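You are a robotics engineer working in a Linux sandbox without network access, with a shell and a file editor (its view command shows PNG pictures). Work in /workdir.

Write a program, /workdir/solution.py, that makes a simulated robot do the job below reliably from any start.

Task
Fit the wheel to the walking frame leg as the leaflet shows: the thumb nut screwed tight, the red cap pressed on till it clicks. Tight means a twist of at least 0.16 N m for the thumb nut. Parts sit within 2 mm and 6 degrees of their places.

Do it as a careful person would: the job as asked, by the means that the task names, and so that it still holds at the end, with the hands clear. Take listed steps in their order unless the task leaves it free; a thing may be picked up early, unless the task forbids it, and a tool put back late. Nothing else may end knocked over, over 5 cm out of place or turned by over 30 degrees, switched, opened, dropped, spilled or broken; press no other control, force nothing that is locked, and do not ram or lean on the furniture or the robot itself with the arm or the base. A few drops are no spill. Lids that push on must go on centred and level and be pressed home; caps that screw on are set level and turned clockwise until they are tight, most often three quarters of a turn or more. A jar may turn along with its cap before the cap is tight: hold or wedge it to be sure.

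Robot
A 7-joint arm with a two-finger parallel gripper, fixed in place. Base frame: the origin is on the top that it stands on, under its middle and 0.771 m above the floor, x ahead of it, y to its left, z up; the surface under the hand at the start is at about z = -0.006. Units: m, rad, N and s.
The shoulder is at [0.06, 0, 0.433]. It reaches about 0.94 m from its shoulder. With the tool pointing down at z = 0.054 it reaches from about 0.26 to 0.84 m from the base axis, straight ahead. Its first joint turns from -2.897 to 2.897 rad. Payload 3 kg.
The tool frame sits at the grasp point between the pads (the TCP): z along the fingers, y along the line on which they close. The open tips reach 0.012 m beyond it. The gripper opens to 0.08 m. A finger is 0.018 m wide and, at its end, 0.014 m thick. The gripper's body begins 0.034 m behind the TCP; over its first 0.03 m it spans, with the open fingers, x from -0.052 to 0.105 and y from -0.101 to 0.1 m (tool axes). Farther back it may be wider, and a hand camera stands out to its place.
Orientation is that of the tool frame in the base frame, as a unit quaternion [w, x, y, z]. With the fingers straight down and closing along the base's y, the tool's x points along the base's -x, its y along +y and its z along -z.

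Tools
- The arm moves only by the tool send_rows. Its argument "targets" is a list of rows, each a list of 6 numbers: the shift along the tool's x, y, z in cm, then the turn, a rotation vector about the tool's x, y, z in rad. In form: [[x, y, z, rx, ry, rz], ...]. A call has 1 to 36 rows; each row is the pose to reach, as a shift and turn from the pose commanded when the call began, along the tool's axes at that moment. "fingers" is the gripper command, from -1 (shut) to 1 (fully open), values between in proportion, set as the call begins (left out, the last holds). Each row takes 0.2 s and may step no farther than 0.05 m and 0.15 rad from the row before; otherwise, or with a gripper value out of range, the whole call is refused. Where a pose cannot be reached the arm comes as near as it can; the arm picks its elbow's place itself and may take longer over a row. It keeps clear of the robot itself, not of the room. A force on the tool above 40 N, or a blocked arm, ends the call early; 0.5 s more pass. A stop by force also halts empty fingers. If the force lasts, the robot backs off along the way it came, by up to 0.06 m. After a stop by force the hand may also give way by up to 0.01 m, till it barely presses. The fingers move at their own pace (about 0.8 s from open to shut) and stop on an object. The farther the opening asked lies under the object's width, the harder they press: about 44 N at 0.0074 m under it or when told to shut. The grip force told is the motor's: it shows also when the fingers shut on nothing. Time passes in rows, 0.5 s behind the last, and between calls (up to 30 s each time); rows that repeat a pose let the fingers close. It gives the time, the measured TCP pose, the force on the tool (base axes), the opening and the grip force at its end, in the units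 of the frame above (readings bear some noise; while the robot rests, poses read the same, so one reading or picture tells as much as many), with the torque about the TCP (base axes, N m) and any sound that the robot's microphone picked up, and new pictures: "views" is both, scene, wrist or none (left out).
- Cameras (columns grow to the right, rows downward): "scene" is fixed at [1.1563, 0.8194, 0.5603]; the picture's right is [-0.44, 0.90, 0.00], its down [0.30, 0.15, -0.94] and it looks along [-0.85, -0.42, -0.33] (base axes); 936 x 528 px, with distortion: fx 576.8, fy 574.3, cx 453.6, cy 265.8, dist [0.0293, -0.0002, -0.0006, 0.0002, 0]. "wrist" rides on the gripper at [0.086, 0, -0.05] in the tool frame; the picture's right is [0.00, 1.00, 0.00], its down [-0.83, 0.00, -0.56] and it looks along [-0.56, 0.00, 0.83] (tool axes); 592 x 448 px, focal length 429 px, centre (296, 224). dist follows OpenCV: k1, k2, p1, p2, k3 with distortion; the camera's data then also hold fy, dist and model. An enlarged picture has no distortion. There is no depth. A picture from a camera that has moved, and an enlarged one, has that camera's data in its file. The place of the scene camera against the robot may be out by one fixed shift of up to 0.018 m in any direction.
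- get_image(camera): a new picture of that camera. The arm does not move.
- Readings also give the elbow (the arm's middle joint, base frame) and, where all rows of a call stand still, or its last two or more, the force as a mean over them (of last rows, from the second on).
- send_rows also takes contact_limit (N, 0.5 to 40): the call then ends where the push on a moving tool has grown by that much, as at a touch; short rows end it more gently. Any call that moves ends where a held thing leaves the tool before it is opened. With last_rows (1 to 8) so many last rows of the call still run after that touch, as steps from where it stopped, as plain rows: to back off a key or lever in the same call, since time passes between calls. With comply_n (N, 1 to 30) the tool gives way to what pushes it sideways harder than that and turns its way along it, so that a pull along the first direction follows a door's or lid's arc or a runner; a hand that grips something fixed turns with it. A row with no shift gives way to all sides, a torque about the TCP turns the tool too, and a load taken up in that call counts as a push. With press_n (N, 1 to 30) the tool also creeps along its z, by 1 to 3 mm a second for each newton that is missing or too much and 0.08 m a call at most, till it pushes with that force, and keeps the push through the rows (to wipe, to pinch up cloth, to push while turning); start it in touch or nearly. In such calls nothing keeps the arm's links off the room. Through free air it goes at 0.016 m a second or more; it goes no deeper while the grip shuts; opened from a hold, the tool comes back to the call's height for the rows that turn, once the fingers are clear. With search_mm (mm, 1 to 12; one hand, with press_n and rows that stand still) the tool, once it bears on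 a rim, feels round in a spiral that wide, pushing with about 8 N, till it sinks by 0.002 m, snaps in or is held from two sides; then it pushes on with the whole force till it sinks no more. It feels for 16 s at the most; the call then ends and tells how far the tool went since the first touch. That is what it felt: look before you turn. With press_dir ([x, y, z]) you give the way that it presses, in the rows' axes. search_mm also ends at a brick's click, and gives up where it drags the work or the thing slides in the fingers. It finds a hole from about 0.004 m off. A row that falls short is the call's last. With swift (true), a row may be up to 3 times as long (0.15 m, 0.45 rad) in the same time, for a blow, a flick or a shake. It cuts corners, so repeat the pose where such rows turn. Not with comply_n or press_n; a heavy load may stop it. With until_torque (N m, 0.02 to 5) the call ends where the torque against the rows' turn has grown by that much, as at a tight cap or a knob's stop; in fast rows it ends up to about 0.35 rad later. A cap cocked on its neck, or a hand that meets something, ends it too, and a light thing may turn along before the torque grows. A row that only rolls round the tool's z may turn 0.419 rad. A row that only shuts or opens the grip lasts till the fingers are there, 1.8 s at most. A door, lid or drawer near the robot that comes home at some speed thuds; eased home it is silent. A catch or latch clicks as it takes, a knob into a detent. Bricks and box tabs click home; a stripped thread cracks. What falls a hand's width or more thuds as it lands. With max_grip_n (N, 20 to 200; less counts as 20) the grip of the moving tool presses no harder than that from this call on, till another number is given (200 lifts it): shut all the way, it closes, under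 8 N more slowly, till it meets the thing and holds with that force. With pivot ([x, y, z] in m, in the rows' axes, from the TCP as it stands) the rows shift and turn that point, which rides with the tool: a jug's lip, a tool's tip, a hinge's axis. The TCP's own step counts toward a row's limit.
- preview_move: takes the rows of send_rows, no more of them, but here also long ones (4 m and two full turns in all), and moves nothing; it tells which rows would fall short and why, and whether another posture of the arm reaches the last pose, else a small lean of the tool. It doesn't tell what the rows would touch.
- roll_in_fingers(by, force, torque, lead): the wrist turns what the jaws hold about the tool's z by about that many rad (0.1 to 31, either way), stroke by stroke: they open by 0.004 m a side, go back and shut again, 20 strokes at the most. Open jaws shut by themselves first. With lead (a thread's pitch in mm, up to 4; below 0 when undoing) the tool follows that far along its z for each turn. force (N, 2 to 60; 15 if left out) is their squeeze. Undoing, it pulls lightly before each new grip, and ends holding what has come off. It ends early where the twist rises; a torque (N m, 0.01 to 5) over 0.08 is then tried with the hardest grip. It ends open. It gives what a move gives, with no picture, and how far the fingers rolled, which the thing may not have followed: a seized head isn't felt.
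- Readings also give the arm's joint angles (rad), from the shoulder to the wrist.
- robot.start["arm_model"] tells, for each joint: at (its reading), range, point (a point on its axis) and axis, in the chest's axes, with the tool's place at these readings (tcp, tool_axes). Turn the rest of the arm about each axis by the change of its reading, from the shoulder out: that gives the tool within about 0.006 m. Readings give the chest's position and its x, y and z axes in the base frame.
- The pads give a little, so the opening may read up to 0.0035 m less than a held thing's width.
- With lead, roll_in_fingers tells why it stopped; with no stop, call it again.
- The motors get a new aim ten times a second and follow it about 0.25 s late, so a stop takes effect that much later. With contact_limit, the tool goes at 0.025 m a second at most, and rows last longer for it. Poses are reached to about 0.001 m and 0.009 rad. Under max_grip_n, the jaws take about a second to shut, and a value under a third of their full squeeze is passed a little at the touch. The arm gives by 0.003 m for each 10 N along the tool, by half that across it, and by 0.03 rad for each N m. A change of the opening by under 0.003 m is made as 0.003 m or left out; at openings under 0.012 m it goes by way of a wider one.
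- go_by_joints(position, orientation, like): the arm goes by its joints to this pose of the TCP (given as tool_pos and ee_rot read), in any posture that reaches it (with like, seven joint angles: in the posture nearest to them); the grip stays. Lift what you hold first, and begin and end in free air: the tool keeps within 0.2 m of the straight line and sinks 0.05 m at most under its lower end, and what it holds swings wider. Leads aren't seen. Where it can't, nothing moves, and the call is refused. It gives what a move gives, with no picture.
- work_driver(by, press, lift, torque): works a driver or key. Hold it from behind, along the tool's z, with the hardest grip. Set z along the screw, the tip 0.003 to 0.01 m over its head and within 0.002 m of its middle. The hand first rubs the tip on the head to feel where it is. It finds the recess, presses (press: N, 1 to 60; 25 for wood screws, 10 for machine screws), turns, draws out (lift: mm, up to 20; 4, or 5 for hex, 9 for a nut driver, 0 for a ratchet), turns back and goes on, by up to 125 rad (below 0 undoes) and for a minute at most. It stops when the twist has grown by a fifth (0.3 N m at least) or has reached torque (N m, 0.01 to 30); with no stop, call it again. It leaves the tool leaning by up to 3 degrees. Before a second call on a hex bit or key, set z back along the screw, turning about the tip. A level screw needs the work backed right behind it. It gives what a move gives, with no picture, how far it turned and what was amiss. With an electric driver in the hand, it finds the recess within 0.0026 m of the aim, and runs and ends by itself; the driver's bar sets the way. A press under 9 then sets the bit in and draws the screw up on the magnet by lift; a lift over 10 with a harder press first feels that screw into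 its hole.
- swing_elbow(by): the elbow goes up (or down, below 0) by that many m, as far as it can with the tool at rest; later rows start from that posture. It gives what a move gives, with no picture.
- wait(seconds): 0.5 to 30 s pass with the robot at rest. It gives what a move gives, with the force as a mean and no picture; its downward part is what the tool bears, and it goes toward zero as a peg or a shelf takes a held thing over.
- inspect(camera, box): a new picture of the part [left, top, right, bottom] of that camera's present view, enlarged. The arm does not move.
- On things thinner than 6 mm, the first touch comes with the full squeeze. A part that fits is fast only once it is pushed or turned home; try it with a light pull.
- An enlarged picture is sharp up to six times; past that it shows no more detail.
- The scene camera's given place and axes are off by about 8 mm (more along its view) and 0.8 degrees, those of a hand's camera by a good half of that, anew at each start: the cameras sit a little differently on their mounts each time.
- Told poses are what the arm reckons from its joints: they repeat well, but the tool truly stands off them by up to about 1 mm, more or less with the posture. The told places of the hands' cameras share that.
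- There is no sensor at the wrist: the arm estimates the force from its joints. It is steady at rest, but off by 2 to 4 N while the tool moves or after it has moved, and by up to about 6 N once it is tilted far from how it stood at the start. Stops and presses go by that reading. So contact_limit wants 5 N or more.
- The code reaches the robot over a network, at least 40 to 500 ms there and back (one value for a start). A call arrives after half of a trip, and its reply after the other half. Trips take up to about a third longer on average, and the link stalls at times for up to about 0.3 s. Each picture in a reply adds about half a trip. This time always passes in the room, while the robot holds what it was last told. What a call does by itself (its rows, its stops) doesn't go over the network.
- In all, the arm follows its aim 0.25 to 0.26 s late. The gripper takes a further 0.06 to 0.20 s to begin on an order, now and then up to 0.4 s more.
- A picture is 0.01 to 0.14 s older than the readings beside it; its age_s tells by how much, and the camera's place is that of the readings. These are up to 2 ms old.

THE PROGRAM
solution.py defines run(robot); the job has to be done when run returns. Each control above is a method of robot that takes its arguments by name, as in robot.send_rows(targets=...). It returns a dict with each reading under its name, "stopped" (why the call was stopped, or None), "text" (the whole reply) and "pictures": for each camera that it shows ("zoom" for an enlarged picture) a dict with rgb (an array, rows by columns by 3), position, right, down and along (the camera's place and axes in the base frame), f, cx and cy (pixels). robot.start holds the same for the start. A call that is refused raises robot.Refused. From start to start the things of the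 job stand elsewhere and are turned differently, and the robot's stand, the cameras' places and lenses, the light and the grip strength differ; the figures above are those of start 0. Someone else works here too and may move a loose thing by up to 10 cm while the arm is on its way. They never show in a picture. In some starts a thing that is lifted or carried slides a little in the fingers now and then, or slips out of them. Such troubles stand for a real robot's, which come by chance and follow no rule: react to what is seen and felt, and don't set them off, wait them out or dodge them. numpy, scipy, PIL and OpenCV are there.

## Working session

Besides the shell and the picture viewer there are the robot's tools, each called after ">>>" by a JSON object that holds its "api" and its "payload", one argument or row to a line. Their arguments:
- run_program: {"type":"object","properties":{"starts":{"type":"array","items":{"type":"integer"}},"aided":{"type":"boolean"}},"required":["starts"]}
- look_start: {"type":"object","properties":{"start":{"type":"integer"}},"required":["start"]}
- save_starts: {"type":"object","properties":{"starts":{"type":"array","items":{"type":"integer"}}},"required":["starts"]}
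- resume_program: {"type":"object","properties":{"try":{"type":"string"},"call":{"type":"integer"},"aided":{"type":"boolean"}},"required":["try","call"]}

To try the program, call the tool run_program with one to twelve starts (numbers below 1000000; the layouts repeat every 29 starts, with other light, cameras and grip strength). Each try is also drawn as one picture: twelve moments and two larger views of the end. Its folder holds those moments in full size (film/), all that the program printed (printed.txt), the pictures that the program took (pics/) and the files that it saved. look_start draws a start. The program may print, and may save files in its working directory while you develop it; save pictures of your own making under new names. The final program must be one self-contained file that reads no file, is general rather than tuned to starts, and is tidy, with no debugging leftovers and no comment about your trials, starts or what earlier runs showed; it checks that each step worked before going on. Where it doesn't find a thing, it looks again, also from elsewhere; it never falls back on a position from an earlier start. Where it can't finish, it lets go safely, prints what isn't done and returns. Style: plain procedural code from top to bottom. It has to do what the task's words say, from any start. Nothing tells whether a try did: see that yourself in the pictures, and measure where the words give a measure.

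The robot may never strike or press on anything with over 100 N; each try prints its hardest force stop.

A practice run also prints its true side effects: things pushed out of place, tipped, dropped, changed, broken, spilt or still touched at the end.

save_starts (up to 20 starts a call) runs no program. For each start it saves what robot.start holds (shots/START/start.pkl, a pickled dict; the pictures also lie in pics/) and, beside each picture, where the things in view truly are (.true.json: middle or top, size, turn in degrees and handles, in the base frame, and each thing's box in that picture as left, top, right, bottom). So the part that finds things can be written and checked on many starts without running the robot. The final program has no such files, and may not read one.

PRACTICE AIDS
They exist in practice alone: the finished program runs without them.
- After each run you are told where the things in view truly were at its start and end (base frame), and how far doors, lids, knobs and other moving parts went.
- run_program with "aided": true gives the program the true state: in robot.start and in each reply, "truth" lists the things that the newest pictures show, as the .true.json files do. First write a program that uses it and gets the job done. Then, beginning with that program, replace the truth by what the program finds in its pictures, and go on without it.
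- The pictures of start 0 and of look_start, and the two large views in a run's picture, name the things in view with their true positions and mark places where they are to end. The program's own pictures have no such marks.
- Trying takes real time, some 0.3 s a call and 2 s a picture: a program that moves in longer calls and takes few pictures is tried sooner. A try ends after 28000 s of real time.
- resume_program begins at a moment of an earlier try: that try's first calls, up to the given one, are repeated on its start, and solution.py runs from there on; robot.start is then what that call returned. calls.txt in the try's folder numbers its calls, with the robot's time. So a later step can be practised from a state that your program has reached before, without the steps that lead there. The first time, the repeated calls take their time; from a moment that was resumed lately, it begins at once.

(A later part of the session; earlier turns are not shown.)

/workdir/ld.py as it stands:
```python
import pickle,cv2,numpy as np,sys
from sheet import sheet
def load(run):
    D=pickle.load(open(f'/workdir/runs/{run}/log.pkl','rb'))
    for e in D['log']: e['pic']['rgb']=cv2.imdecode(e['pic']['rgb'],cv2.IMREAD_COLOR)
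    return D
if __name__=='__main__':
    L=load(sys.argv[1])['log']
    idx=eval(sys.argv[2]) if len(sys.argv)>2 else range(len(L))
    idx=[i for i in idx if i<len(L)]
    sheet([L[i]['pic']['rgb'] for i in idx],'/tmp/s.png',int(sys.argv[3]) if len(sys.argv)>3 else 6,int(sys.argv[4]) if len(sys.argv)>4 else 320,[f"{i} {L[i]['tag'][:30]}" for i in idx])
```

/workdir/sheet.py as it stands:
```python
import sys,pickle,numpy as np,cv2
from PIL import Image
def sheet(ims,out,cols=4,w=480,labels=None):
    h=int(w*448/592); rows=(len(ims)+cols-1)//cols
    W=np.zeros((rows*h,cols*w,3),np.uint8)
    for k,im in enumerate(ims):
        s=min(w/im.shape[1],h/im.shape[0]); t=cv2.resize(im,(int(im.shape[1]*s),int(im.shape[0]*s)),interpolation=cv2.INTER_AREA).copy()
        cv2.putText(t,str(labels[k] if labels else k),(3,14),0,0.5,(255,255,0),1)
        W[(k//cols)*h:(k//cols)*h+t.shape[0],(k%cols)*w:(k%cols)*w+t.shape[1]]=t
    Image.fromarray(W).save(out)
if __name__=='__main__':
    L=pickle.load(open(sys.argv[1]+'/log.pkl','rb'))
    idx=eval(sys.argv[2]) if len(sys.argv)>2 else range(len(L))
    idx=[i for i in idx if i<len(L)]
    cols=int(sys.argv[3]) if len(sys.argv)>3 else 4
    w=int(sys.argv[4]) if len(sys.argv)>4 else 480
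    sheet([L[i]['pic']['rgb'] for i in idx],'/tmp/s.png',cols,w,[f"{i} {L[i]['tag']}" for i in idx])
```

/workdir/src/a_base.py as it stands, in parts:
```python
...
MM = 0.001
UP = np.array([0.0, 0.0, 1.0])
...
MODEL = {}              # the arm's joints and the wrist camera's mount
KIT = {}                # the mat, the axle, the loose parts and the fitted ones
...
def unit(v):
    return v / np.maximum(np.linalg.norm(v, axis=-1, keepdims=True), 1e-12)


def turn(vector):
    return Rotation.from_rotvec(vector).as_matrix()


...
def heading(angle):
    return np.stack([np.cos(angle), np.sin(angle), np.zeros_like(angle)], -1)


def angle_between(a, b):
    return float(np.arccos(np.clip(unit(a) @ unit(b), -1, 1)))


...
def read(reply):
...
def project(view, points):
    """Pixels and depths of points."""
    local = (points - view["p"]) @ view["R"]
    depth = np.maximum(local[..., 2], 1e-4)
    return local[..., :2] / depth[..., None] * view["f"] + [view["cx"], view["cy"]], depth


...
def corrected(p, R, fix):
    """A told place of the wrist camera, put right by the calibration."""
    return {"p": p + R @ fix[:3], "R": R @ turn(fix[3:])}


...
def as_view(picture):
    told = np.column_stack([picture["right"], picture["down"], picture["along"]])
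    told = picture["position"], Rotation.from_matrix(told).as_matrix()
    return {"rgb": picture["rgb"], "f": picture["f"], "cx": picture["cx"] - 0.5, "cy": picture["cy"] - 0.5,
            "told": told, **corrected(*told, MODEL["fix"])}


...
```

View /tmp/s.png

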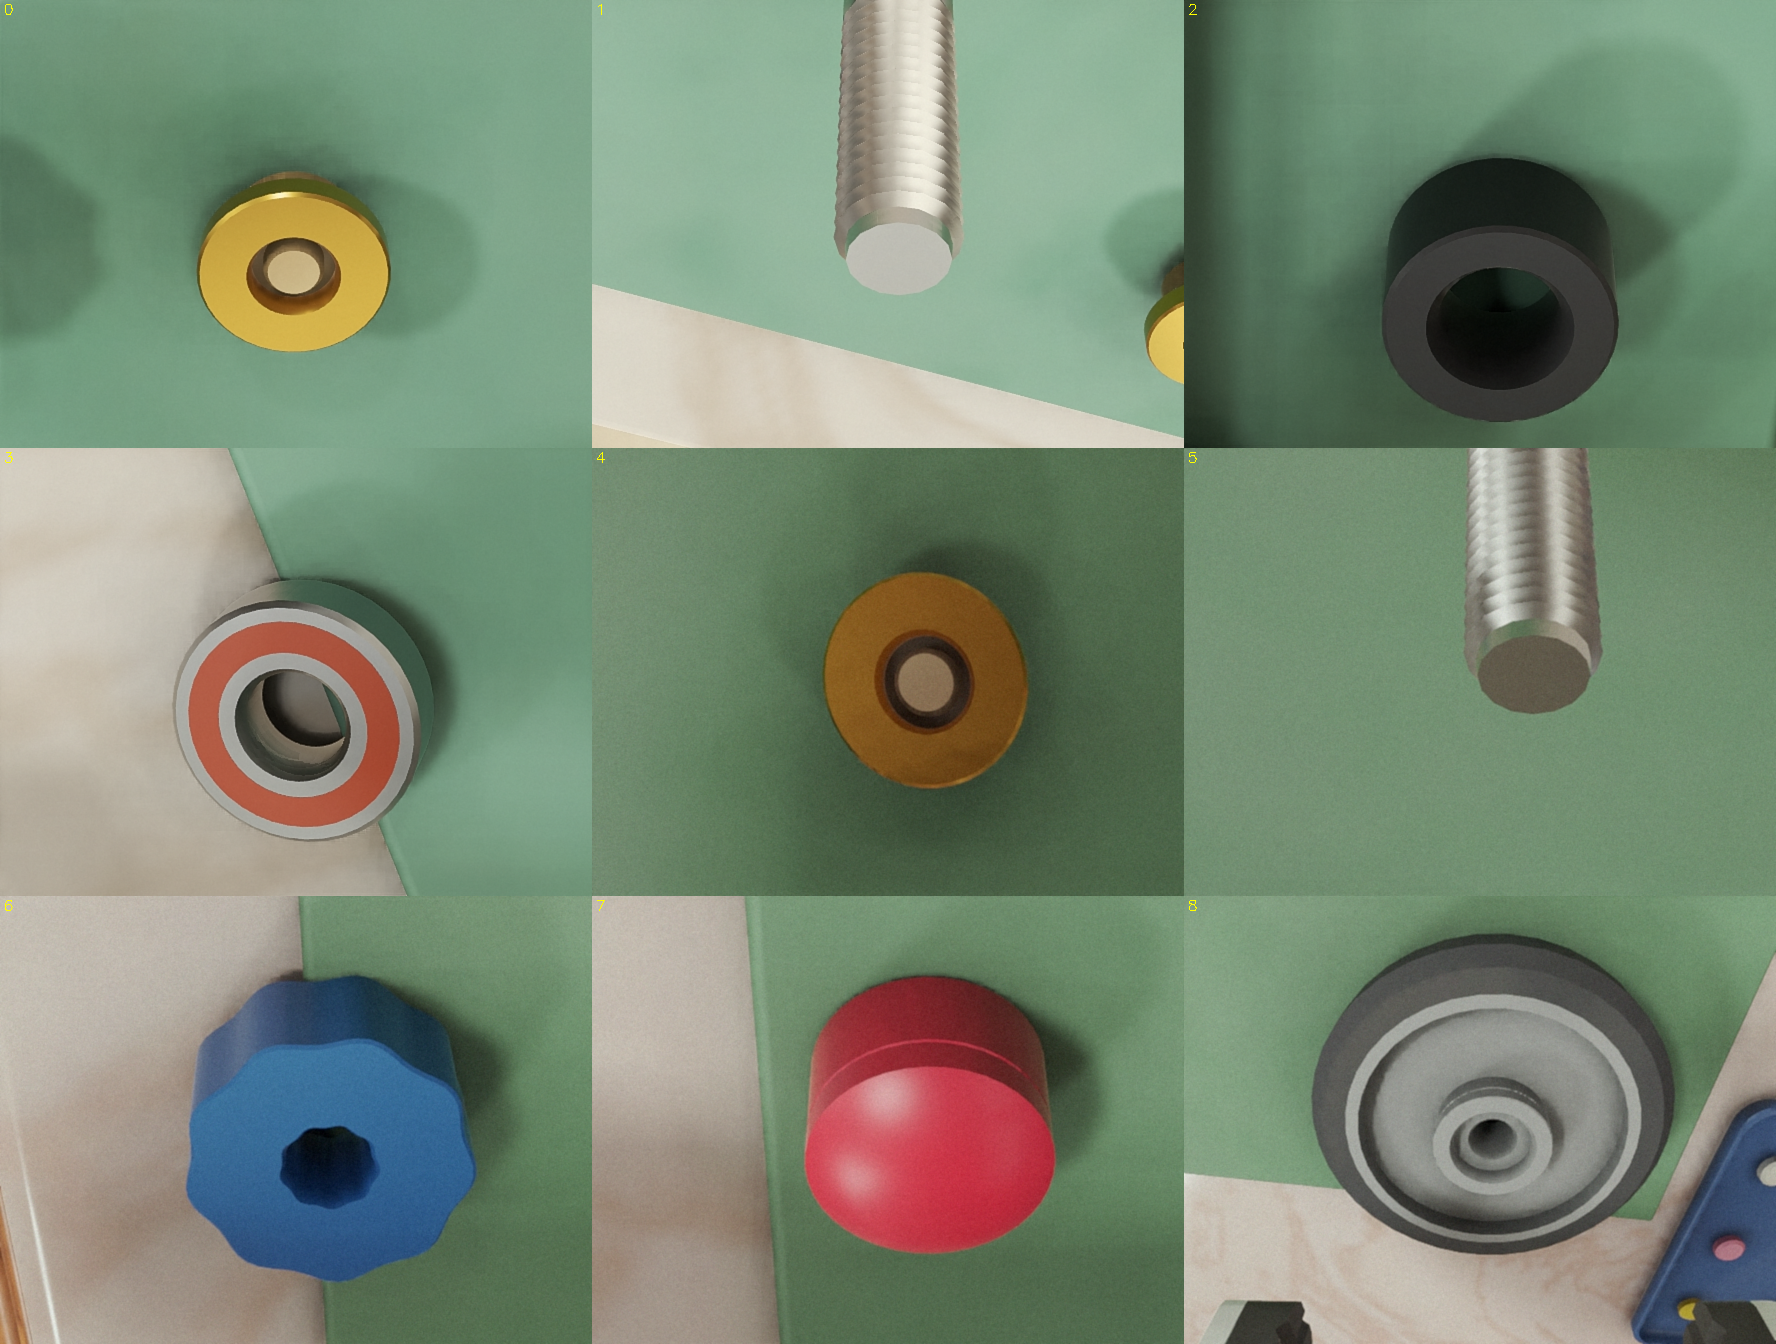

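```bash
cd /workdir && cat > src/b_fit.py <<'E'


# ---------------------------------------------------------- outline fitting

def body(kind, p, R=None):
    """A part, or the axle, standing at p with its own z along its bore."""
    return {"kind": kind, "p": np.array(p, float), "R": np.eye(3) if R is None else R}


def size(kind, measure):
    return SHAPES[kind][measure] * KIT["scale"] * MM


def finger_boxes(opening):
    """Middles and half sizes of the two fingers in the tool's axes."""
    return [(np.array([0, side * (opening / 2 + y), z]), np.array(half)) for side in (-1, 1)
            for y, z, half in ((0.007, 0.003, (0.009, 0.007, 0.009)), (0.013, -0.02, (0.01, 0.013, 0.014)))]


def behind_fingers(view, points):
    p, R, opening = view["tool"]
    eye, points = (view["p"] - p) @ R, (points - p) @ R
    hidden = np.zeros(points.shape[:-1], bool)
    for middle, half in finger_boxes(opening):
        cuts = np.sort([(middle + side * (half + 0.7 * MM) - eye) / (points - eye + 1e-9) for side in (-1, 1)], 0)
        hidden |= cuts[0].max(-1) < np.minimum(cuts[1].min(-1), 1)
    return hidden


def outline(view, thing):
    """The edge points of a body that this view shows, in mm of its drawing, and their normals."""
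    shape, factor = SHAPES[thing["kind"]], KIT["scale"] * MM
    eye = (view["p"] - thing["p"]) @ thing["R"] / factor
    lines = []
    for radius, height in shape["rims"]:
        angle = np.linspace(0, 2 * np.pi, int(np.clip(6 * radius, 36, 120)), endpoint=False) + [[0], [0.01]]
        wave = 1 + shape.get("lobes", 0) * np.cos(9 * angle)
        lines.append(heading(angle) * radius * wave[..., None] + UP * height)
    for radius, low, high in shape["walls"]:
        if np.hypot(*eye[:2]) > 1.5 * radius:
            for side in (-1, 1):
                angle = np.arctan2(eye[1], eye[0]) + side * np.arccos(radius / np.hypot(*eye[:2]))
                heights = np.arange(low, high, 0.7) + [[0], [0.1]]
                lines.append(heading(angle) * radius + UP * heights[..., None])
    pairs = np.concatenate(lines, 1)
    points, sight = pairs[0], eye - pairs[0]
    world = thing["p"] + factor * pairs @ thing["R"].T
    pixels, _ = project(view, world)
    seen = np.all((pixels[0] > 3) & (pixels[0] < np.array(view["rgb"].shape[1::-1]) - 4), 1)
    seen &= ~behind_fingers(view, world[0])
    for inner, outer, low, high in shape["solids"]:
        ends = np.sort(np.clip((np.array([[low], [high]]) - points[:, 2]) / (sight[:, 2] + 1e-9), 0, 1), 0)
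        nearest = np.clip(-(points * sight)[:, :2].sum(1) / (sight[:, :2] ** 2).sum(1), *ends)
        radii = np.linalg.norm(points[:, :2] + np.vstack([ends, nearest])[..., None] * sight[:, :2], axis=-1)
        seen &= (ends[0] == ends[1]) | (radii.min(0) > outer) | (radii.max(0) < inner)
    tangents = unit(pixels[1] - pixels[0])[seen]
    return points[seen], pixels[0][seen], tangents[:, ::-1] * [1, -1]


def sample(image, pixels):
    return cv2.remap(image, pixels.astype(np.float32), None, cv2.INTER_LINEAR, borderMode=cv2.BORDER_REPLICATE)


def shades(rgb, blur):
    return np.log(cv2.GaussianBlur(rgb.astype(np.float32), (0, 0), blur) + 25)


def edge_field(shade, clear):
    """Edge directions as doubled angles; edges steeper than clear all count the same."""
    gx, gy = (cv2.Sobel(shade, cv2.CV_32F, dx, 1 - dx, scale=1 / 8) for dx in (1, 0))
    field = np.dstack([(gx * gx - gy * gy).sum(2), 2 * (gx * gy).sum(2)])
    return field / (np.linalg.norm(field, axis=2, keepdims=True) + np.float32(clear ** 2))


def doubled(normals):
    return np.stack([normals[..., 0] ** 2 - normals[..., 1] ** 2, 2 * normals[..., 0] * normals[..., 1]], -1)


def pixels_per_mm(view, point):
    return view["f"] * MM / project(view, point)[1]


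def match(view, thing, reach):
    """For each point of the outline, the best edge within reach (mm) across it."""
    if "shade" not in view:
        view["shade"] = shades(view["rgb"], 1.3)
    points, pixels, normals = outline(view, thing)
    if len(points) < 12:
        return None
    zoom = pixels_per_mm(view, thing["p"])
    span = max(reach * zoom, 3.0)
    offsets = np.arange(-int(span) - 2, int(span) + 3)
    along = np.array([-2.5, 0, 2.5])[:, None, None, None] * (normals[:, ::-1] * [1, -1])[:, None]
    strip = np.mean([sample(view["shade"], pixels[:, None] + offsets[:, None] * normals[:, None] + shift)
                     for shift in along], 0)
    steep = np.linalg.norm(strip[:, 2:] - strip[:, :-2], axis=2) / 2
    before, here, after = steep[:, :-2], steep[:, 1:-1], steep[:, 2:]
    clear = here / (here + 0.02) * (here >= before) * (here >= after) * (here > 0.006)
    best = np.arange(len(points)), np.argmax(clear * np.exp(-(offsets[2:-2] / span) ** 2), 1)
    fraction = (after - before)[best] / np.maximum(2 * (2 * here - before - after)[best], 1e-9)
    shift = offsets[2:-2][best[1]] + np.clip(fraction, -0.5, 0.5)
    return {"view": view, "points": points, "normals": normals, "edges": pixels + shift[:, None] * normals,
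            "weight": clear[best] / zoom / np.sqrt(len(points)),
            "support": np.mean(clear[best] * (np.abs(shift) < max(1.2, 0.012 * reach * zoom, 0.17 * zoom)))}


def solve(matches, thing, prior, softness, calibrate=False):
    """The pose that brings the outline onto the matched edges. It is drawn toward the prior,
    by its spreads in place (m) and in tilt (rad). Calibrating frees the mount and the scale too."""
    expected, place, tilt = prior
    spin = 10.0 if "lobes" in SHAPES[thing["kind"]] else 1e-3

    def unpack(x):
        fix, scale = (x[6:12] * [MM, MM, MM, 0.01, 0.01, 0.01], x[12]) if calibrate else (MODEL["fix"], KIT["scale"])
        return body(thing["kind"], thing["p"] + x[:3] * MM, thing["R"] @ turn(x[3:6] / 10)), fix, scale

    def residuals(x):
        moved, fix, scale = unpack(x)
        terms = [(moved["p"] - expected["p"]) / place, (moved["R"] - expected["R"])[:, 2] / tilt, x[5:6] / spin]
        for m in matches:
            view = {**m["view"], **corrected(*m["view"]["told"], fix)}
            pixels, _ = project(view, moved["p"] + scale * MM * m["points"] @ moved["R"].T)
            miss = ((pixels - m["edges"]) * m["normals"]).sum(1)
            limit = max(softness * pixels_per_mm(view, thing["p"]), 0.7)
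            terms.append(50 * m["weight"] * limit * np.sign(miss) * np.sqrt(np.log1p((miss / limit) ** 2)))
        if calibrate:
            terms += [x[6:12] / [6, 6, 6, 0.6, 0.6, 0.6], [(scale - 1) / 0.05]]
        return np.concatenate(terms)

    start = np.zeros(6)
    if calibrate:
        start = np.r_[start, MODEL["fix"] / [MM, MM, MM, 0.01, 0.01, 0.01], KIT["scale"]]
    moved, MODEL["fix"], KIT["scale"] = unpack(least_squares(residuals, start, x_scale="jac", ftol=1e-3, max_nfev=12).x)
    return moved


def refine(views, thing, prior, reaches=(1.2, 0.8, 0.5, 0.3)):
    """Fits a body to the edges near its outline; its support is the share of it that lies on edges."""
    for reach in reaches:
        matches = [match(view, thing, reach) for view in views]
        if None in matches:
            return {**thing, "support": 0.0}
        thing = solve(matches, thing, prior, reach / 3)
    matches = [match(view, thing, 0.3) for view in views]
    return {**thing, "support": min(m["support"] if m else 0.0 for m in matches)}


def rough_fits(view, guesses, window):
    """Slides each guess across the picture, by up to window (m), to where its outline fits best."""
    first = guesses[0]
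    zoom = pixels_per_mm(view, first["p"])
    shrink = min(1.0, max(22 / SHAPES[first["kind"]]["radius"], 0.9) / zoom)
    small = cv2.resize(view["rgb"], None, fx=shrink, fy=shrink, interpolation=cv2.INTER_AREA)
    slack = int(window / MM * zoom * shrink) + 1
    field = np.pad(edge_field(shades(small, 0.8), 0.025), ((slack, slack + 1), (slack, slack + 1), (0, 0)))
    fits = []
    for guess in guesses:
        _, pixels, normals = outline(view, guess)
        if len(pixels) < 12:
            continue
        cells = ((pixels + 0.5) * shrink).astype(int)
        (left, top), (right, bottom) = cells.min(0), cells.max(0) + 1
        pattern = np.zeros((bottom - top, right - left, 2), np.float32)
        np.add.at(pattern, (cells[:, 1] - top, cells[:, 0] - left), doubled(normals))
        scores = cv2.matchTemplate(field[top:bottom + 2 * slack, left:right + 2 * slack], pattern, cv2.TM_CCORR)
        _, score, _, place = cv2.minMaxLoc(scores)
        shift = (np.array(place) - slack) / shrink / pixels_per_mm(view, guess["p"]) * MM
        p = guess["p"] + view["R"][:, :2] @ shift
        fits.append((score / (len(pixels) + 20), body(guess["kind"], p, guess["R"])))
    return [thing for _, thing in sorted(fits, key=lambda fit: -fit[0])]


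def variants(view, thing, depths, turns):
    """The body at other distances (as shares) along the line of sight, and otherwise turned."""
    spins = np.arange(3) * 2 * np.pi / 27 if "lobes" in SHAPES[thing["kind"]] else [0]
    return [body(thing["kind"], thing["p"] + depth * (thing["p"] - view["p"]),
                 turn(vector) @ thing["R"] @ turn(UP * spin))
            for depth in depths for vector in turns for spin in spins]


def best_fit(view, guesses, window, prior):
    fits = [refine([view], thing, prior) for thing in rough_fits(view, guesses, window)[:3]]
    return max(fits, key=lambda fit: fit["support"], default={**guesses[0], "support": 0.0})
E
cat > src/shapes.py <<'E'

# The kit's proportions, in mm about the middle of each part and about the tip of the axle.
# Rims are (radius, height), walls (radius, low, high) and solids (inner, outer, low, high).
SHAPES = {
    "spacer": {"radius": 9.62, "height": 11.46,
               "rims": [(9.4, 5.73), (6.0, 5.73), (9.62, -5.4)],
               "walls": [(9.62, -4.5, 4.5)], "solids": [(6.2, 9.2, -5.2, 5.2)]},
    "bearing": {"radius": 12.39, "height": 7.72,
                "rims": [(11.8, 3.86), (10.6, 3.86), (7.5, 3.86), (5.9, 3.86), (12.39, -3.2)],
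                "walls": [(12.39, -2.5, 2.5)], "solids": [(6.1, 11.9, -3.0, 3.4)]},
    "wheel": {"radius": 59.7, "height": 34.35,
              "rims": [(19.0, 17.17), (14.0, 17.17), (47.5, 13.0), (43.5, 13.0), (59.7, -5.0), (59.7, 5.0)],
              "walls": [], "solids": [(14.3, 18.7, -16.8, 16.8), (43.8, 47.2, -12.7, 12.7), (0, 59.0, -4.7, 4.7)]},
    "washer": {"radius": 11.44, "height": 3.99,
               "rims": [(11.2, 2.0), (5.7, 2.0), (11.44, -1.7)],
               "walls": [], "solids": [(5.9, 11.0, -1.5, 1.7)]},
    "nut": {"radius": 16.25, "height": 15.4, "lobes": 0.04,
            "rims": [(15.6, 7.7), (5.2, 7.7), (15.6, -7.4)],
            "walls": [], "solids": [(5.6, 14.8, -7.2, 7.3)]},
    "cap": {"radius": 9.62, "height": 14.46,
            "rims": [(9.62, 4.3), (9.62, -7.0)],
            "walls": [(9.62, -6.0, 3.5)], "solids": [(0, 9.4, -6.8, 4.0)]},
    "axle": {"radius": 4.15, "height": 108.0,
             "rims": [(3.4, 0.0)],
             "walls": [(4.15, -22.0, -2.5)], "solids": []},
}
E
cat > off.py <<'E'
# offline harness
import sys,pickle
for f in ('a_base','shapes','b_fit')+tuple(globals().get('EXTRA',())): exec(compile(open(f'/workdir/src/{f}.py').read(),f,'exec'),globals())
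from ld import load
from sheet import sheet
np.set_printoptions(precision=3,suppress=True,linewidth=200)
NAMES={'axle spacer':'spacer','ball bearing':'bearing','frame wheel':'wheel','thick washer':'washer','thumb nut':'nut','axle cap':'cap'}
def V(e):
    v=as_view(e['pic']); v['tool']=(e['p'],e['R'],e.get('width',e.get('grip'))); return v
def draw(view,*things):
    im=view['rgb'].copy()
    for t in things:
        _,px,n=outline(view,t)
        for p in px: cv2.circle(im,tuple((p*16).round().astype(int)),14,(255,255,0) if t['kind'] not in('washer',) else (255,0,255),-1,cv2.LINE_AA,4)
    return im
def truths(T):
    out=[]
    for t in T:
        if t['centre'] not in [o['centre'] for o in out]: out.append(t)
    return out
def tilt(t): return np.degrees(angle_between(t['R'][:,2],UP))
E
cat > t_cal.py <<'E'
exec(open('off.py').read())
import time
CAL={}
for run in (0,11,13,15):
    D=load(f'010_start{run}'); L=D['log']; MODEL.update(D['model']); MODEL['fix']=np.zeros(6); KIT['scale']=1.0
    T=truths(D['truth']); w=[t for t in T if t['name']=='thick washer'][0]; leg=[t for t in T if t['name']=='walking frame leg'][0]
    g=body('washer',w['centre']); views=[V(e) for e in L[3:9]]
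    t0=time.time()
    fits=[best_fit(v,variants(v,g,np.arange(-3,4)*0.03,[np.zeros(3)]),0.012,(g,0.03,0.05)) for v in views]
    print(run,'single',[round(f['support'],2) for f in fits],round(time.time()-t0,2))
    th=solve([match(v,f,0.3) for v,f in zip(views,fits)],g,(g,0.03,0.05),3.0,True)
    for reach in (1,0.6,0.4):
        for v in views: v.update(corrected(*v['told'],MODEL['fix']))
        th=solve([match(v,th,reach) for v in views],th,(g,0.03,0.05),reach/2,True)
    for v in views: v.update(corrected(*v['told'],MODEL['fix']))
    print('  fix',MODEL['fix']*1000,'scale',round(KIT['scale'],4),leg['size'][0]/.3,'err',(th['p']-g['p'])*1000,'tilt',tilt(th),round(time.time()-t0,2))
    for v in views:
        f=refine([v],th,(th,0.03,0.05)); print('    ',(f['p']-th['p'])@v['R']*1000,round(f['support'],2))
    CAL[run]=(MODEL['fix'].copy(),KIT['scale'])
    if run==11: sheet([draw(v,th) for v in views],'/tmp/s.png',3,592)
pickle.dump(CAL,open('cal.pkl','wb'))
E
python3 t_cal.py
```

```text
0 single [np.float32(0.81), np.float32(0.8), np.float32(0.68), np.float32(0.75), np.float32(0.77), np.float32(0.7)] 0.42
  fix [-3.256 -0.294  0.152 -2.087 -3.091  1.465] scale 0.9849 0.99 err [0.628 0.32  0.124] tilt 0.14010675106547182 0.49
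     [ 0.03  -0.044  0.235] 0.81
     [ 0.101 -0.106  0.273] 0.78
     [-0.05   0.065 -0.417] 0.57
     [-0.038 -0.106  0.289] 0.75
     [0.031 0.031 0.552] 0.77
     [ 0.481  1.081 -3.295] 0.67
11 single [np.float32(0.84), np.float32(0.64), np.float32(0.58), np.float32(0.81), np.float32(0.83), np.float32(0.67)] 0.36
  fix [-0.604 -3.42  -5.629  5.518 -4.107 -4.831] scale 0.9691 0.97 err [ 0.805 -0.777 -0.02 ] tilt 0.25170404886933656 0.44
     [0.01  0.036 0.331] 0.84
     [-0.513  0.496 -1.352] 0.64
     [-0.127 -0.038 -0.858] 0.59
     [-0.326 -0.267  0.896] 0.82
     [ 0.082 -0.081  0.951] 0.82
     [ 0.171  0.336 -1.139] 0.6
13 single [np.float32(0.78), np.float32(0.74), np.float32(0.79), np.float32(0.76), np.float32(0.79), np.float32(0.75)] 0.38
  fix [-0.536  7.161 -3.564 12.705 -4.662 -2.403] scale 0.9677 0.9733333333333333 err [-0.697 -0.388 -0.326] tilt 0.17838260452742394 0.45
     [ 0.183 -0.116  0.57 ] 0.79
     [ 0.278 -0.346  0.8  ] 0.75
     [-0.116  0.187 -3.012] 0.8
     [ 0.081 -0.001  0.112] 0.76
     [-0.034  0.031  0.783] 0.83
     [-0.071 -0.146 -0.024] 0.67
15 single [np.float32(0.54), np.float32(0.68), np.float32(0.82), np.float32(0.78), np.float32(0.76), np.float32(0.76)] 0.38
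  fix [-3.113  0.847 -8.17  -0.205  0.509  6.391] scale 1.0268 1.0333333333333334 err [ 0.278  0.363 -0.253] tilt 0.40209835998690924 0.47
     [-0.051 -0.049 -0.24 ] 0.75
     [-0.36  0.37 -0.9 ] 0.67
     [ 0.018 -0.121 -1.557] 0.81
     [ 0.016  0.028 -0.075] 0.78
     [ 0.002 -0.036  0.739] 0.75
     [ 0.327  0.715 -2.114] 0.76
```

```bash
cd /workdir && cat > t_prof.py <<'E'
exec(open('off.py').read())
CAL=pickle.load(open('cal.pkl','rb'))
TILTS=[np.zeros(3)]+[heading(a)*t for t in (0.17,0.33) for a in np.arange(8)*np.pi/4]
ims=[];R={}
for run in (0,11,13,15):
    D=load(f'010_start{run}'); L=D['log']; MODEL.update(D['model']); MODEL['fix'],KIT['scale']=CAL[run]
    T=truths(D['truth'])
    leg=[t for t in T if t['name']=='walking frame leg'][0]; KIT['scale']=leg['size'][0]/.3
    i=15
    for n in ('axle spacer','ball bearing','thumb nut','axle cap','frame wheel'):
        for t in [t for t in T if t['name']==n]:
            g=body(NAMES[n],t['centre']); vs=[V(L[i]),V(L[i+1])]; i+=2
            f=[best_fit(v,variants(v,g,[-0.02,0,0.02],TILTS),0.006,(g,0.03,1)) for v in vs]
            j=refine(vs,max(f,key=lambda f:f['support']),(g,0.03,1))
            print(run,n,t['tilt'],*[f"| {(x['p']-g['p'])*1000} {tilt(x):.1f} {x['support']:.2f}" for x in f+[j]])
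            ims.append(draw(vs[0],j)); R.setdefault(g['kind'],[]).append((vs,j,KIT['scale']))
    a=np.radians(leg['yaw']); ax=np.array(leg['centre'])+heading(a)*(leg['size'][0]/2-leg['size'][1]/2); ax[2]=leg['foot_top_z'][1]
    g=body('axle',ax); vs=[V(L[k]) for k in (9,11,13)]
    f=[best_fit(v,[g],0.006,(g,np.array([.01,.01,.001]),0.02)) for v in vs]
    j=refine(vs,f[0],(g,0.03,1))
    print(run,'axle',*[f"| {(x['p']-g['p'])*1000} {tilt(x):.1f} {x['support']:.2f}" for x in f+[j]])
    R.setdefault('axle',[]).append((vs,j,KIT['scale']))
    g=body('washer',[t for t in T if t['name']=='thick washer'][0]['centre']); vs=[V(e) for e in L[3:9]]
    j=refine(vs,g,(g,0.03,1)); R.setdefault('washer',[]).append((vs,j,KIT['scale']))
pickle.dump(R,open('/tmp/R.pkl','wb'))
sheet(ims,'/tmp/s.png',6,320)
E
python3 t_prof.py
```

```text
0 axle spacer 19 | [ 0.595  0.122 -0.806] 19.3 0.80 | [ 0.673  0.409 -0.971] 19.2 0.87 | [ 0.649  0.254 -0.958] 19.2 0.80
0 ball bearing 0 | [ 0.587  1.071 -3.047] 8.9 0.63 | [-0.039  0.823 -2.538] 3.7 0.63 | [ 0.017  0.262 -1.293] 0.4 0.69
0 ball bearing 10 | [-0.201  0.028 -0.287] 10.9 0.82 | [ 0.214  0.62  -1.721] 9.6 0.72 | [-0.112  0.145 -0.609] 10.9 0.75
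0 thumb nut 0 | [ 0.897  0.492 -0.318] 1.4 0.72 | [0.696 0.431 0.045] 0.8 0.68 | [0.706 0.297 0.179] 0.9 0.59
0 axle cap 0 | [ 0.685 -0.016 -0.37 ] 0.3 0.86 | [ 0.441  0.74  -0.797] 0.3 0.84 | [ 0.517 -0.16  -0.004] 0.4 0.62
0 frame wheel 0 | [-0.454  0.045 -0.725] 0.2 0.59 | [-0.107  0.122 -0.949] 0.2 0.62 | [-0.225  0.256 -1.06 ] 0.1 0.56
0 axle | [-1.106  0.08   0.54 ] 0.1 0.60 | [-0.039 -0.757  0.701] 0.6 0.49 | [-0.041 -0.4    0.036] 0.3 0.56 | [-0.361 -0.044  0.048] 0.4 0.47
11 axle spacer 0 | [ 0.514 -1.145 -0.396] 0.6 0.79 | [ 0.951 -1.101 -0.209] 0.6 0.84 | [ 0.503 -0.805  0.364] 0.9 0.70
11 ball bearing 17 | [ 0.01  -0.398  0.177] 18.2 0.80 | [-0.296 -1.87  -3.12 ] 14.4 0.57 | [-0.066 -0.438 -0.229] 17.9 0.66
11 ball bearing 14 | [ 0.81  -0.339  0.821] 14.8 0.80 | [ 0.715 -0.216  0.235] 14.7 0.79 | [ 0.72  -0.338  0.345] 14.2 0.63
11 thumb nut 0 | [-0.106 -0.675  0.286] 1.0 0.70 | [-0.096 -0.874  0.207] 1.0 0.67 | [-0.098 -0.814  0.207] 1.0 0.59
11 axle cap 0 | [ 0.617 -0.286 -1.032] 0.5 0.88 | [ 1.094 -0.475 -0.859] 0.5 0.87 | [ 0.621 -0.041 -0.472] 0.9 0.38
11 frame wheel 9 | [ 0.193 -0.925  0.431] 10.2 0.52 | [-0.005 -0.588  1.316] 8.2 0.53 | [ 0.288 -0.753  0.949] 7.9 0.49
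11 axle | [ 0.742  0.513 -0.07 ] 0.4 0.61 | [-0.24  -0.575 -0.701] 1.7 0.26 | [-1.527  0.742 -0.262] 0.2 0.60 | [ 0.566  0.431 -0.131] 0.2 0.48
13 axle spacer 0 | [ 0.963  0.332 -0.968] 6.5 0.89 | [0.554 0.441 0.659] 6.8 0.77 | [ 0.922  0.301 -1.345] 6.4 0.76
13 ball bearing 11 | [ 0.405 -0.811 -2.617] 4.8 0.68 | [ 0.23  -0.687 -1.392] 4.3 0.75 | [ 0.286 -0.638 -1.907] 4.5 0.61
13 ball bearing 0 | [ 0.009 -0.051 -0.716] 3.5 0.92 | [-0.314  0.032 -0.704] 3.8 0.91 | [-0.1   -0.046 -0.866] 4.6 0.60
13 thumb nut 0 | [ 0.369  0.338 -0.949] 1.1 0.68 | [ 0.298  0.663 -1.085] 0.7 0.69 | [ 0.084  0.433 -0.679] 0.6 0.62
13 axle cap 0 | [ 0.22  -0.059 -0.661] 0.1 0.87 | [ 0.308  0.219 -0.781] 0.3 0.88 | [ 0.038 -0.031 -0.247] 0.2 0.88
13 frame wheel 0 | [-0.303  0.102 -0.694] 0.6 0.63 | [-0.321 -0.113 -0.829] 0.3 0.69 | [-0.188  0.051 -0.89 ] 0.4 0.62
13 axle | [-0.697 -0.359  0.958] 0.5 0.62 | [-0.325 -0.999  0.347] 0.7 0.53 | [-0.909 -1.343  0.758] 0.8 0.52 | [-0.655 -0.766  0.295] 3.0 0.28
15 axle spacer 0 | [ 0.275  1.265 -1.741] 1.1 0.82 | [-0.217  0.698 -1.85 ] 1.0 0.81 | [ 0.181  0.315 -0.477] 0.8 0.48
15 ball bearing 0 | [-0.131 -0.144 -0.596] 1.3 0.75 | [-0.316  1.015 -2.468] 14.9 0.57 | [-0.121 -0.301 -0.532] 0.5 0.66
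15 ball bearing 0 | [-0.154  0.425 -1.775] 5.4 0.77 | [-0.375  0.662 -1.736] 6.0 0.77 | [-0.213  0.456 -1.369] 5.7 0.62
15 thumb nut 0 | [-0.146  0.131 -0.726] 1.0 0.69 | [ 0.057  0.217 -0.627] 0.8 0.69 | [-0.043  0.31  -0.912] 1.0 0.64
15 axle cap 0 | [-0.265  1.077 -0.89 ] 0.4 0.88 | [-0.642  1.142 -0.933] 0.5 0.86 | [-0.557  0.741 -0.42 ] 0.2 0.87
15 frame wheel 0 | [ 0.138 -0.656 -1.221] 0.3 0.58 | [ 0.386 -0.828 -1.272] 0.2 0.63 | [ 0.285 -0.594 -1.417] 0.2 0.56
15 axle | [-1.54   0.962  1.098] 0.3 0.55 | [-1.101 -0.892  1.194] 0.8 0.44 | [-1.031 -0.369  0.473] 0.3 0.54 | [-0.998  0.495  0.275] 1.6 0.28
```

View /tmp/s.png

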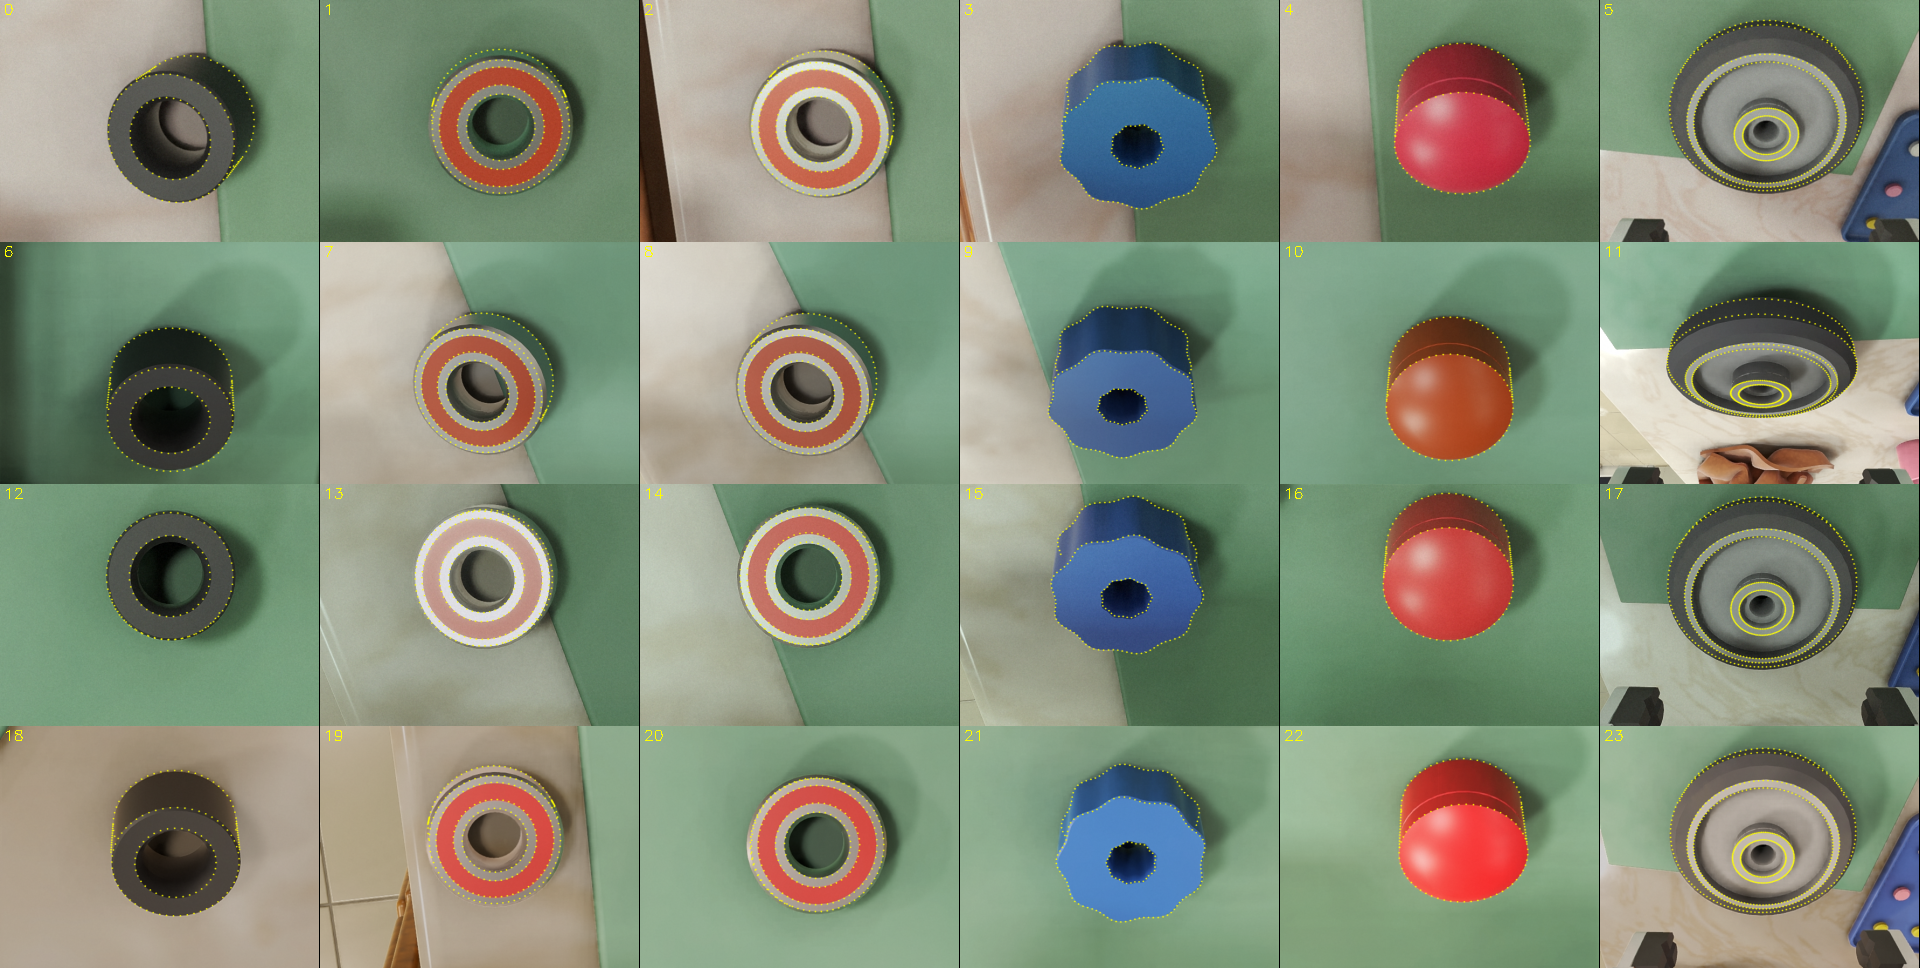

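```bash
cd /workdir && cat > t_tomo.py <<'E'
exec(open('off.py').read())
from scipy.ndimage import maximum_filter
R=pickle.load(open('/tmp/R.pkl','rb'))
ims=[]
for kind,items in R.items():
    if kind=='nut': continue
    S=SHAPES[kind]; st=0.04 if kind!='wheel' else 0.2
    rs=np.arange(2,S['radius']*1.1,st); zs=np.arange(S['height']/2*1.1+0.5,-S['height']/2*1.1-0.5,-st) if kind!='axle' else np.arange(1.5,-4,-st)
    acc=np.zeros((len(zs),len(rs)))
    for vs,j,sc in items:
        for v in vs:
            sh=shades(v['rgb'],0.8); g=np.sqrt(sum((cv2.Sobel(sh,cv2.CV_32F,dx,1-dx,scale=1/8)**2).sum(2) for dx in (0,1))); g=g/(g+0.03)
            for a in np.arange(0,6.28,0.15):
                P=j['p']+sc*MM*(rs[None,:,None]*heading(a)+zs[:,None,None]*UP)@j['R'].T
                acc+=sample(g,project(v,P)[0])
    acc/=acc.max(); pk=np.argwhere((acc==maximum_filter(acc,7))&(acc>0.5))
    print(kind,sorted([(round(float(rs[b]),2),round(float(zs[a]),2),round(float(acc[a,b]),2)) for a,b in pk],key=lambda x:-x[2])[:12],'r',rs[[0,-1]],'z',zs[[0,-1]])
    ims.append(cv2.applyColorMap((acc*255).astype(np.uint8),cv2.COLORMAP_INFERNO)[...,::-1])
sheet(ims,'/tmp/s.png',3,560,[k for k in R if k!='nut'])
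E
python3 t_tomo.py
```

```text
spacer [(9.4, 5.68, 1.0), (5.96, 5.84, 0.96), (6.0, 5.56, 0.96), (9.64, 5.2, 0.93), (4.88, 3.68, 0.82), (5.08, 4.16, 0.8), (9.48, -6.08, 0.75), (4.6, 5.32, 0.72), (4.56, -3.4, 0.72), (5.04, 6.8, 0.71), (4.24, 2.32, 0.71), (4.4, -3.0, 0.71)] r [ 2.   10.56] z [ 6.803 -6.797]
bearing [(10.52, 3.99, 1.0), (7.48, 3.91, 1.0), (5.8, 3.87, 1.0), (11.92, 3.87, 0.93), (12.48, 3.31, 0.82), (4.92, 2.11, 0.82), (4.88, -2.09, 0.76), (12.16, 1.35, 0.72), (12.52, -2.93, 0.7), (5.88, 0.35, 0.69), (5.04, 4.63, 0.68), (6.0, -1.69, 0.68)] r [ 2.  13.6] z [ 4.746 -4.734]
cap [(9.6, 4.33, 1.0), (9.64, -6.75, 0.74), (9.56, -7.03, 0.73), (10.36, 2.89, 0.68), (9.68, 1.53, 0.66), (9.68, 1.13, 0.64), (9.2, 0.41, 0.6), (2.8, -7.79, 0.54), (2.4, -8.07, 0.54), (2.12, -8.43, 0.54), (2.44, -8.43, 0.54), (9.76, -3.63, 0.53)] r [ 2.   10.56] z [ 8.453 -8.427]
wheel [(47.8, 12.79, 1.0), (43.8, 12.39, 0.99), (59.6, 7.59, 0.95), (7.6, 13.19, 0.94), (13.8, 17.79, 0.93), (7.8, 11.79, 0.93), (19.0, 17.39, 0.92), (10.8, 18.79, 0.84), (10.0, 16.39, 0.84), (3.0, 19.39, 0.83), (2.0, 0.99, 0.83), (8.0, 18.99, 0.81)] r [ 2.  65.6] z [ 19.393 -19.207]
axle [(4.56, -0.82, 1.0), (4.24, -3.86, 0.99), (4.32, -2.78, 0.98), (4.12, -0.02, 0.93), (4.16, -1.42, 0.92), (3.72, -3.38, 0.91), (3.44, -3.98, 0.91), (3.4, -3.7, 0.9), (3.16, -3.98, 0.9), (3.8, -0.3, 0.88), (3.32, -2.14, 0.87), (2.0, -3.66, 0.87)] r [2.   4.56] z [ 1.5  -3.98]
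washer [(3.16, 0.93, 1.0), (11.44, 1.37, 0.96), (11.2, 1.97, 0.95), (5.52, 1.93, 0.94), (4.92, 0.65, 0.91), (3.68, 0.05, 0.88), (11.68, -0.71, 0.74)] r [ 2.   12.56] z [ 2.695 -2.666]
```

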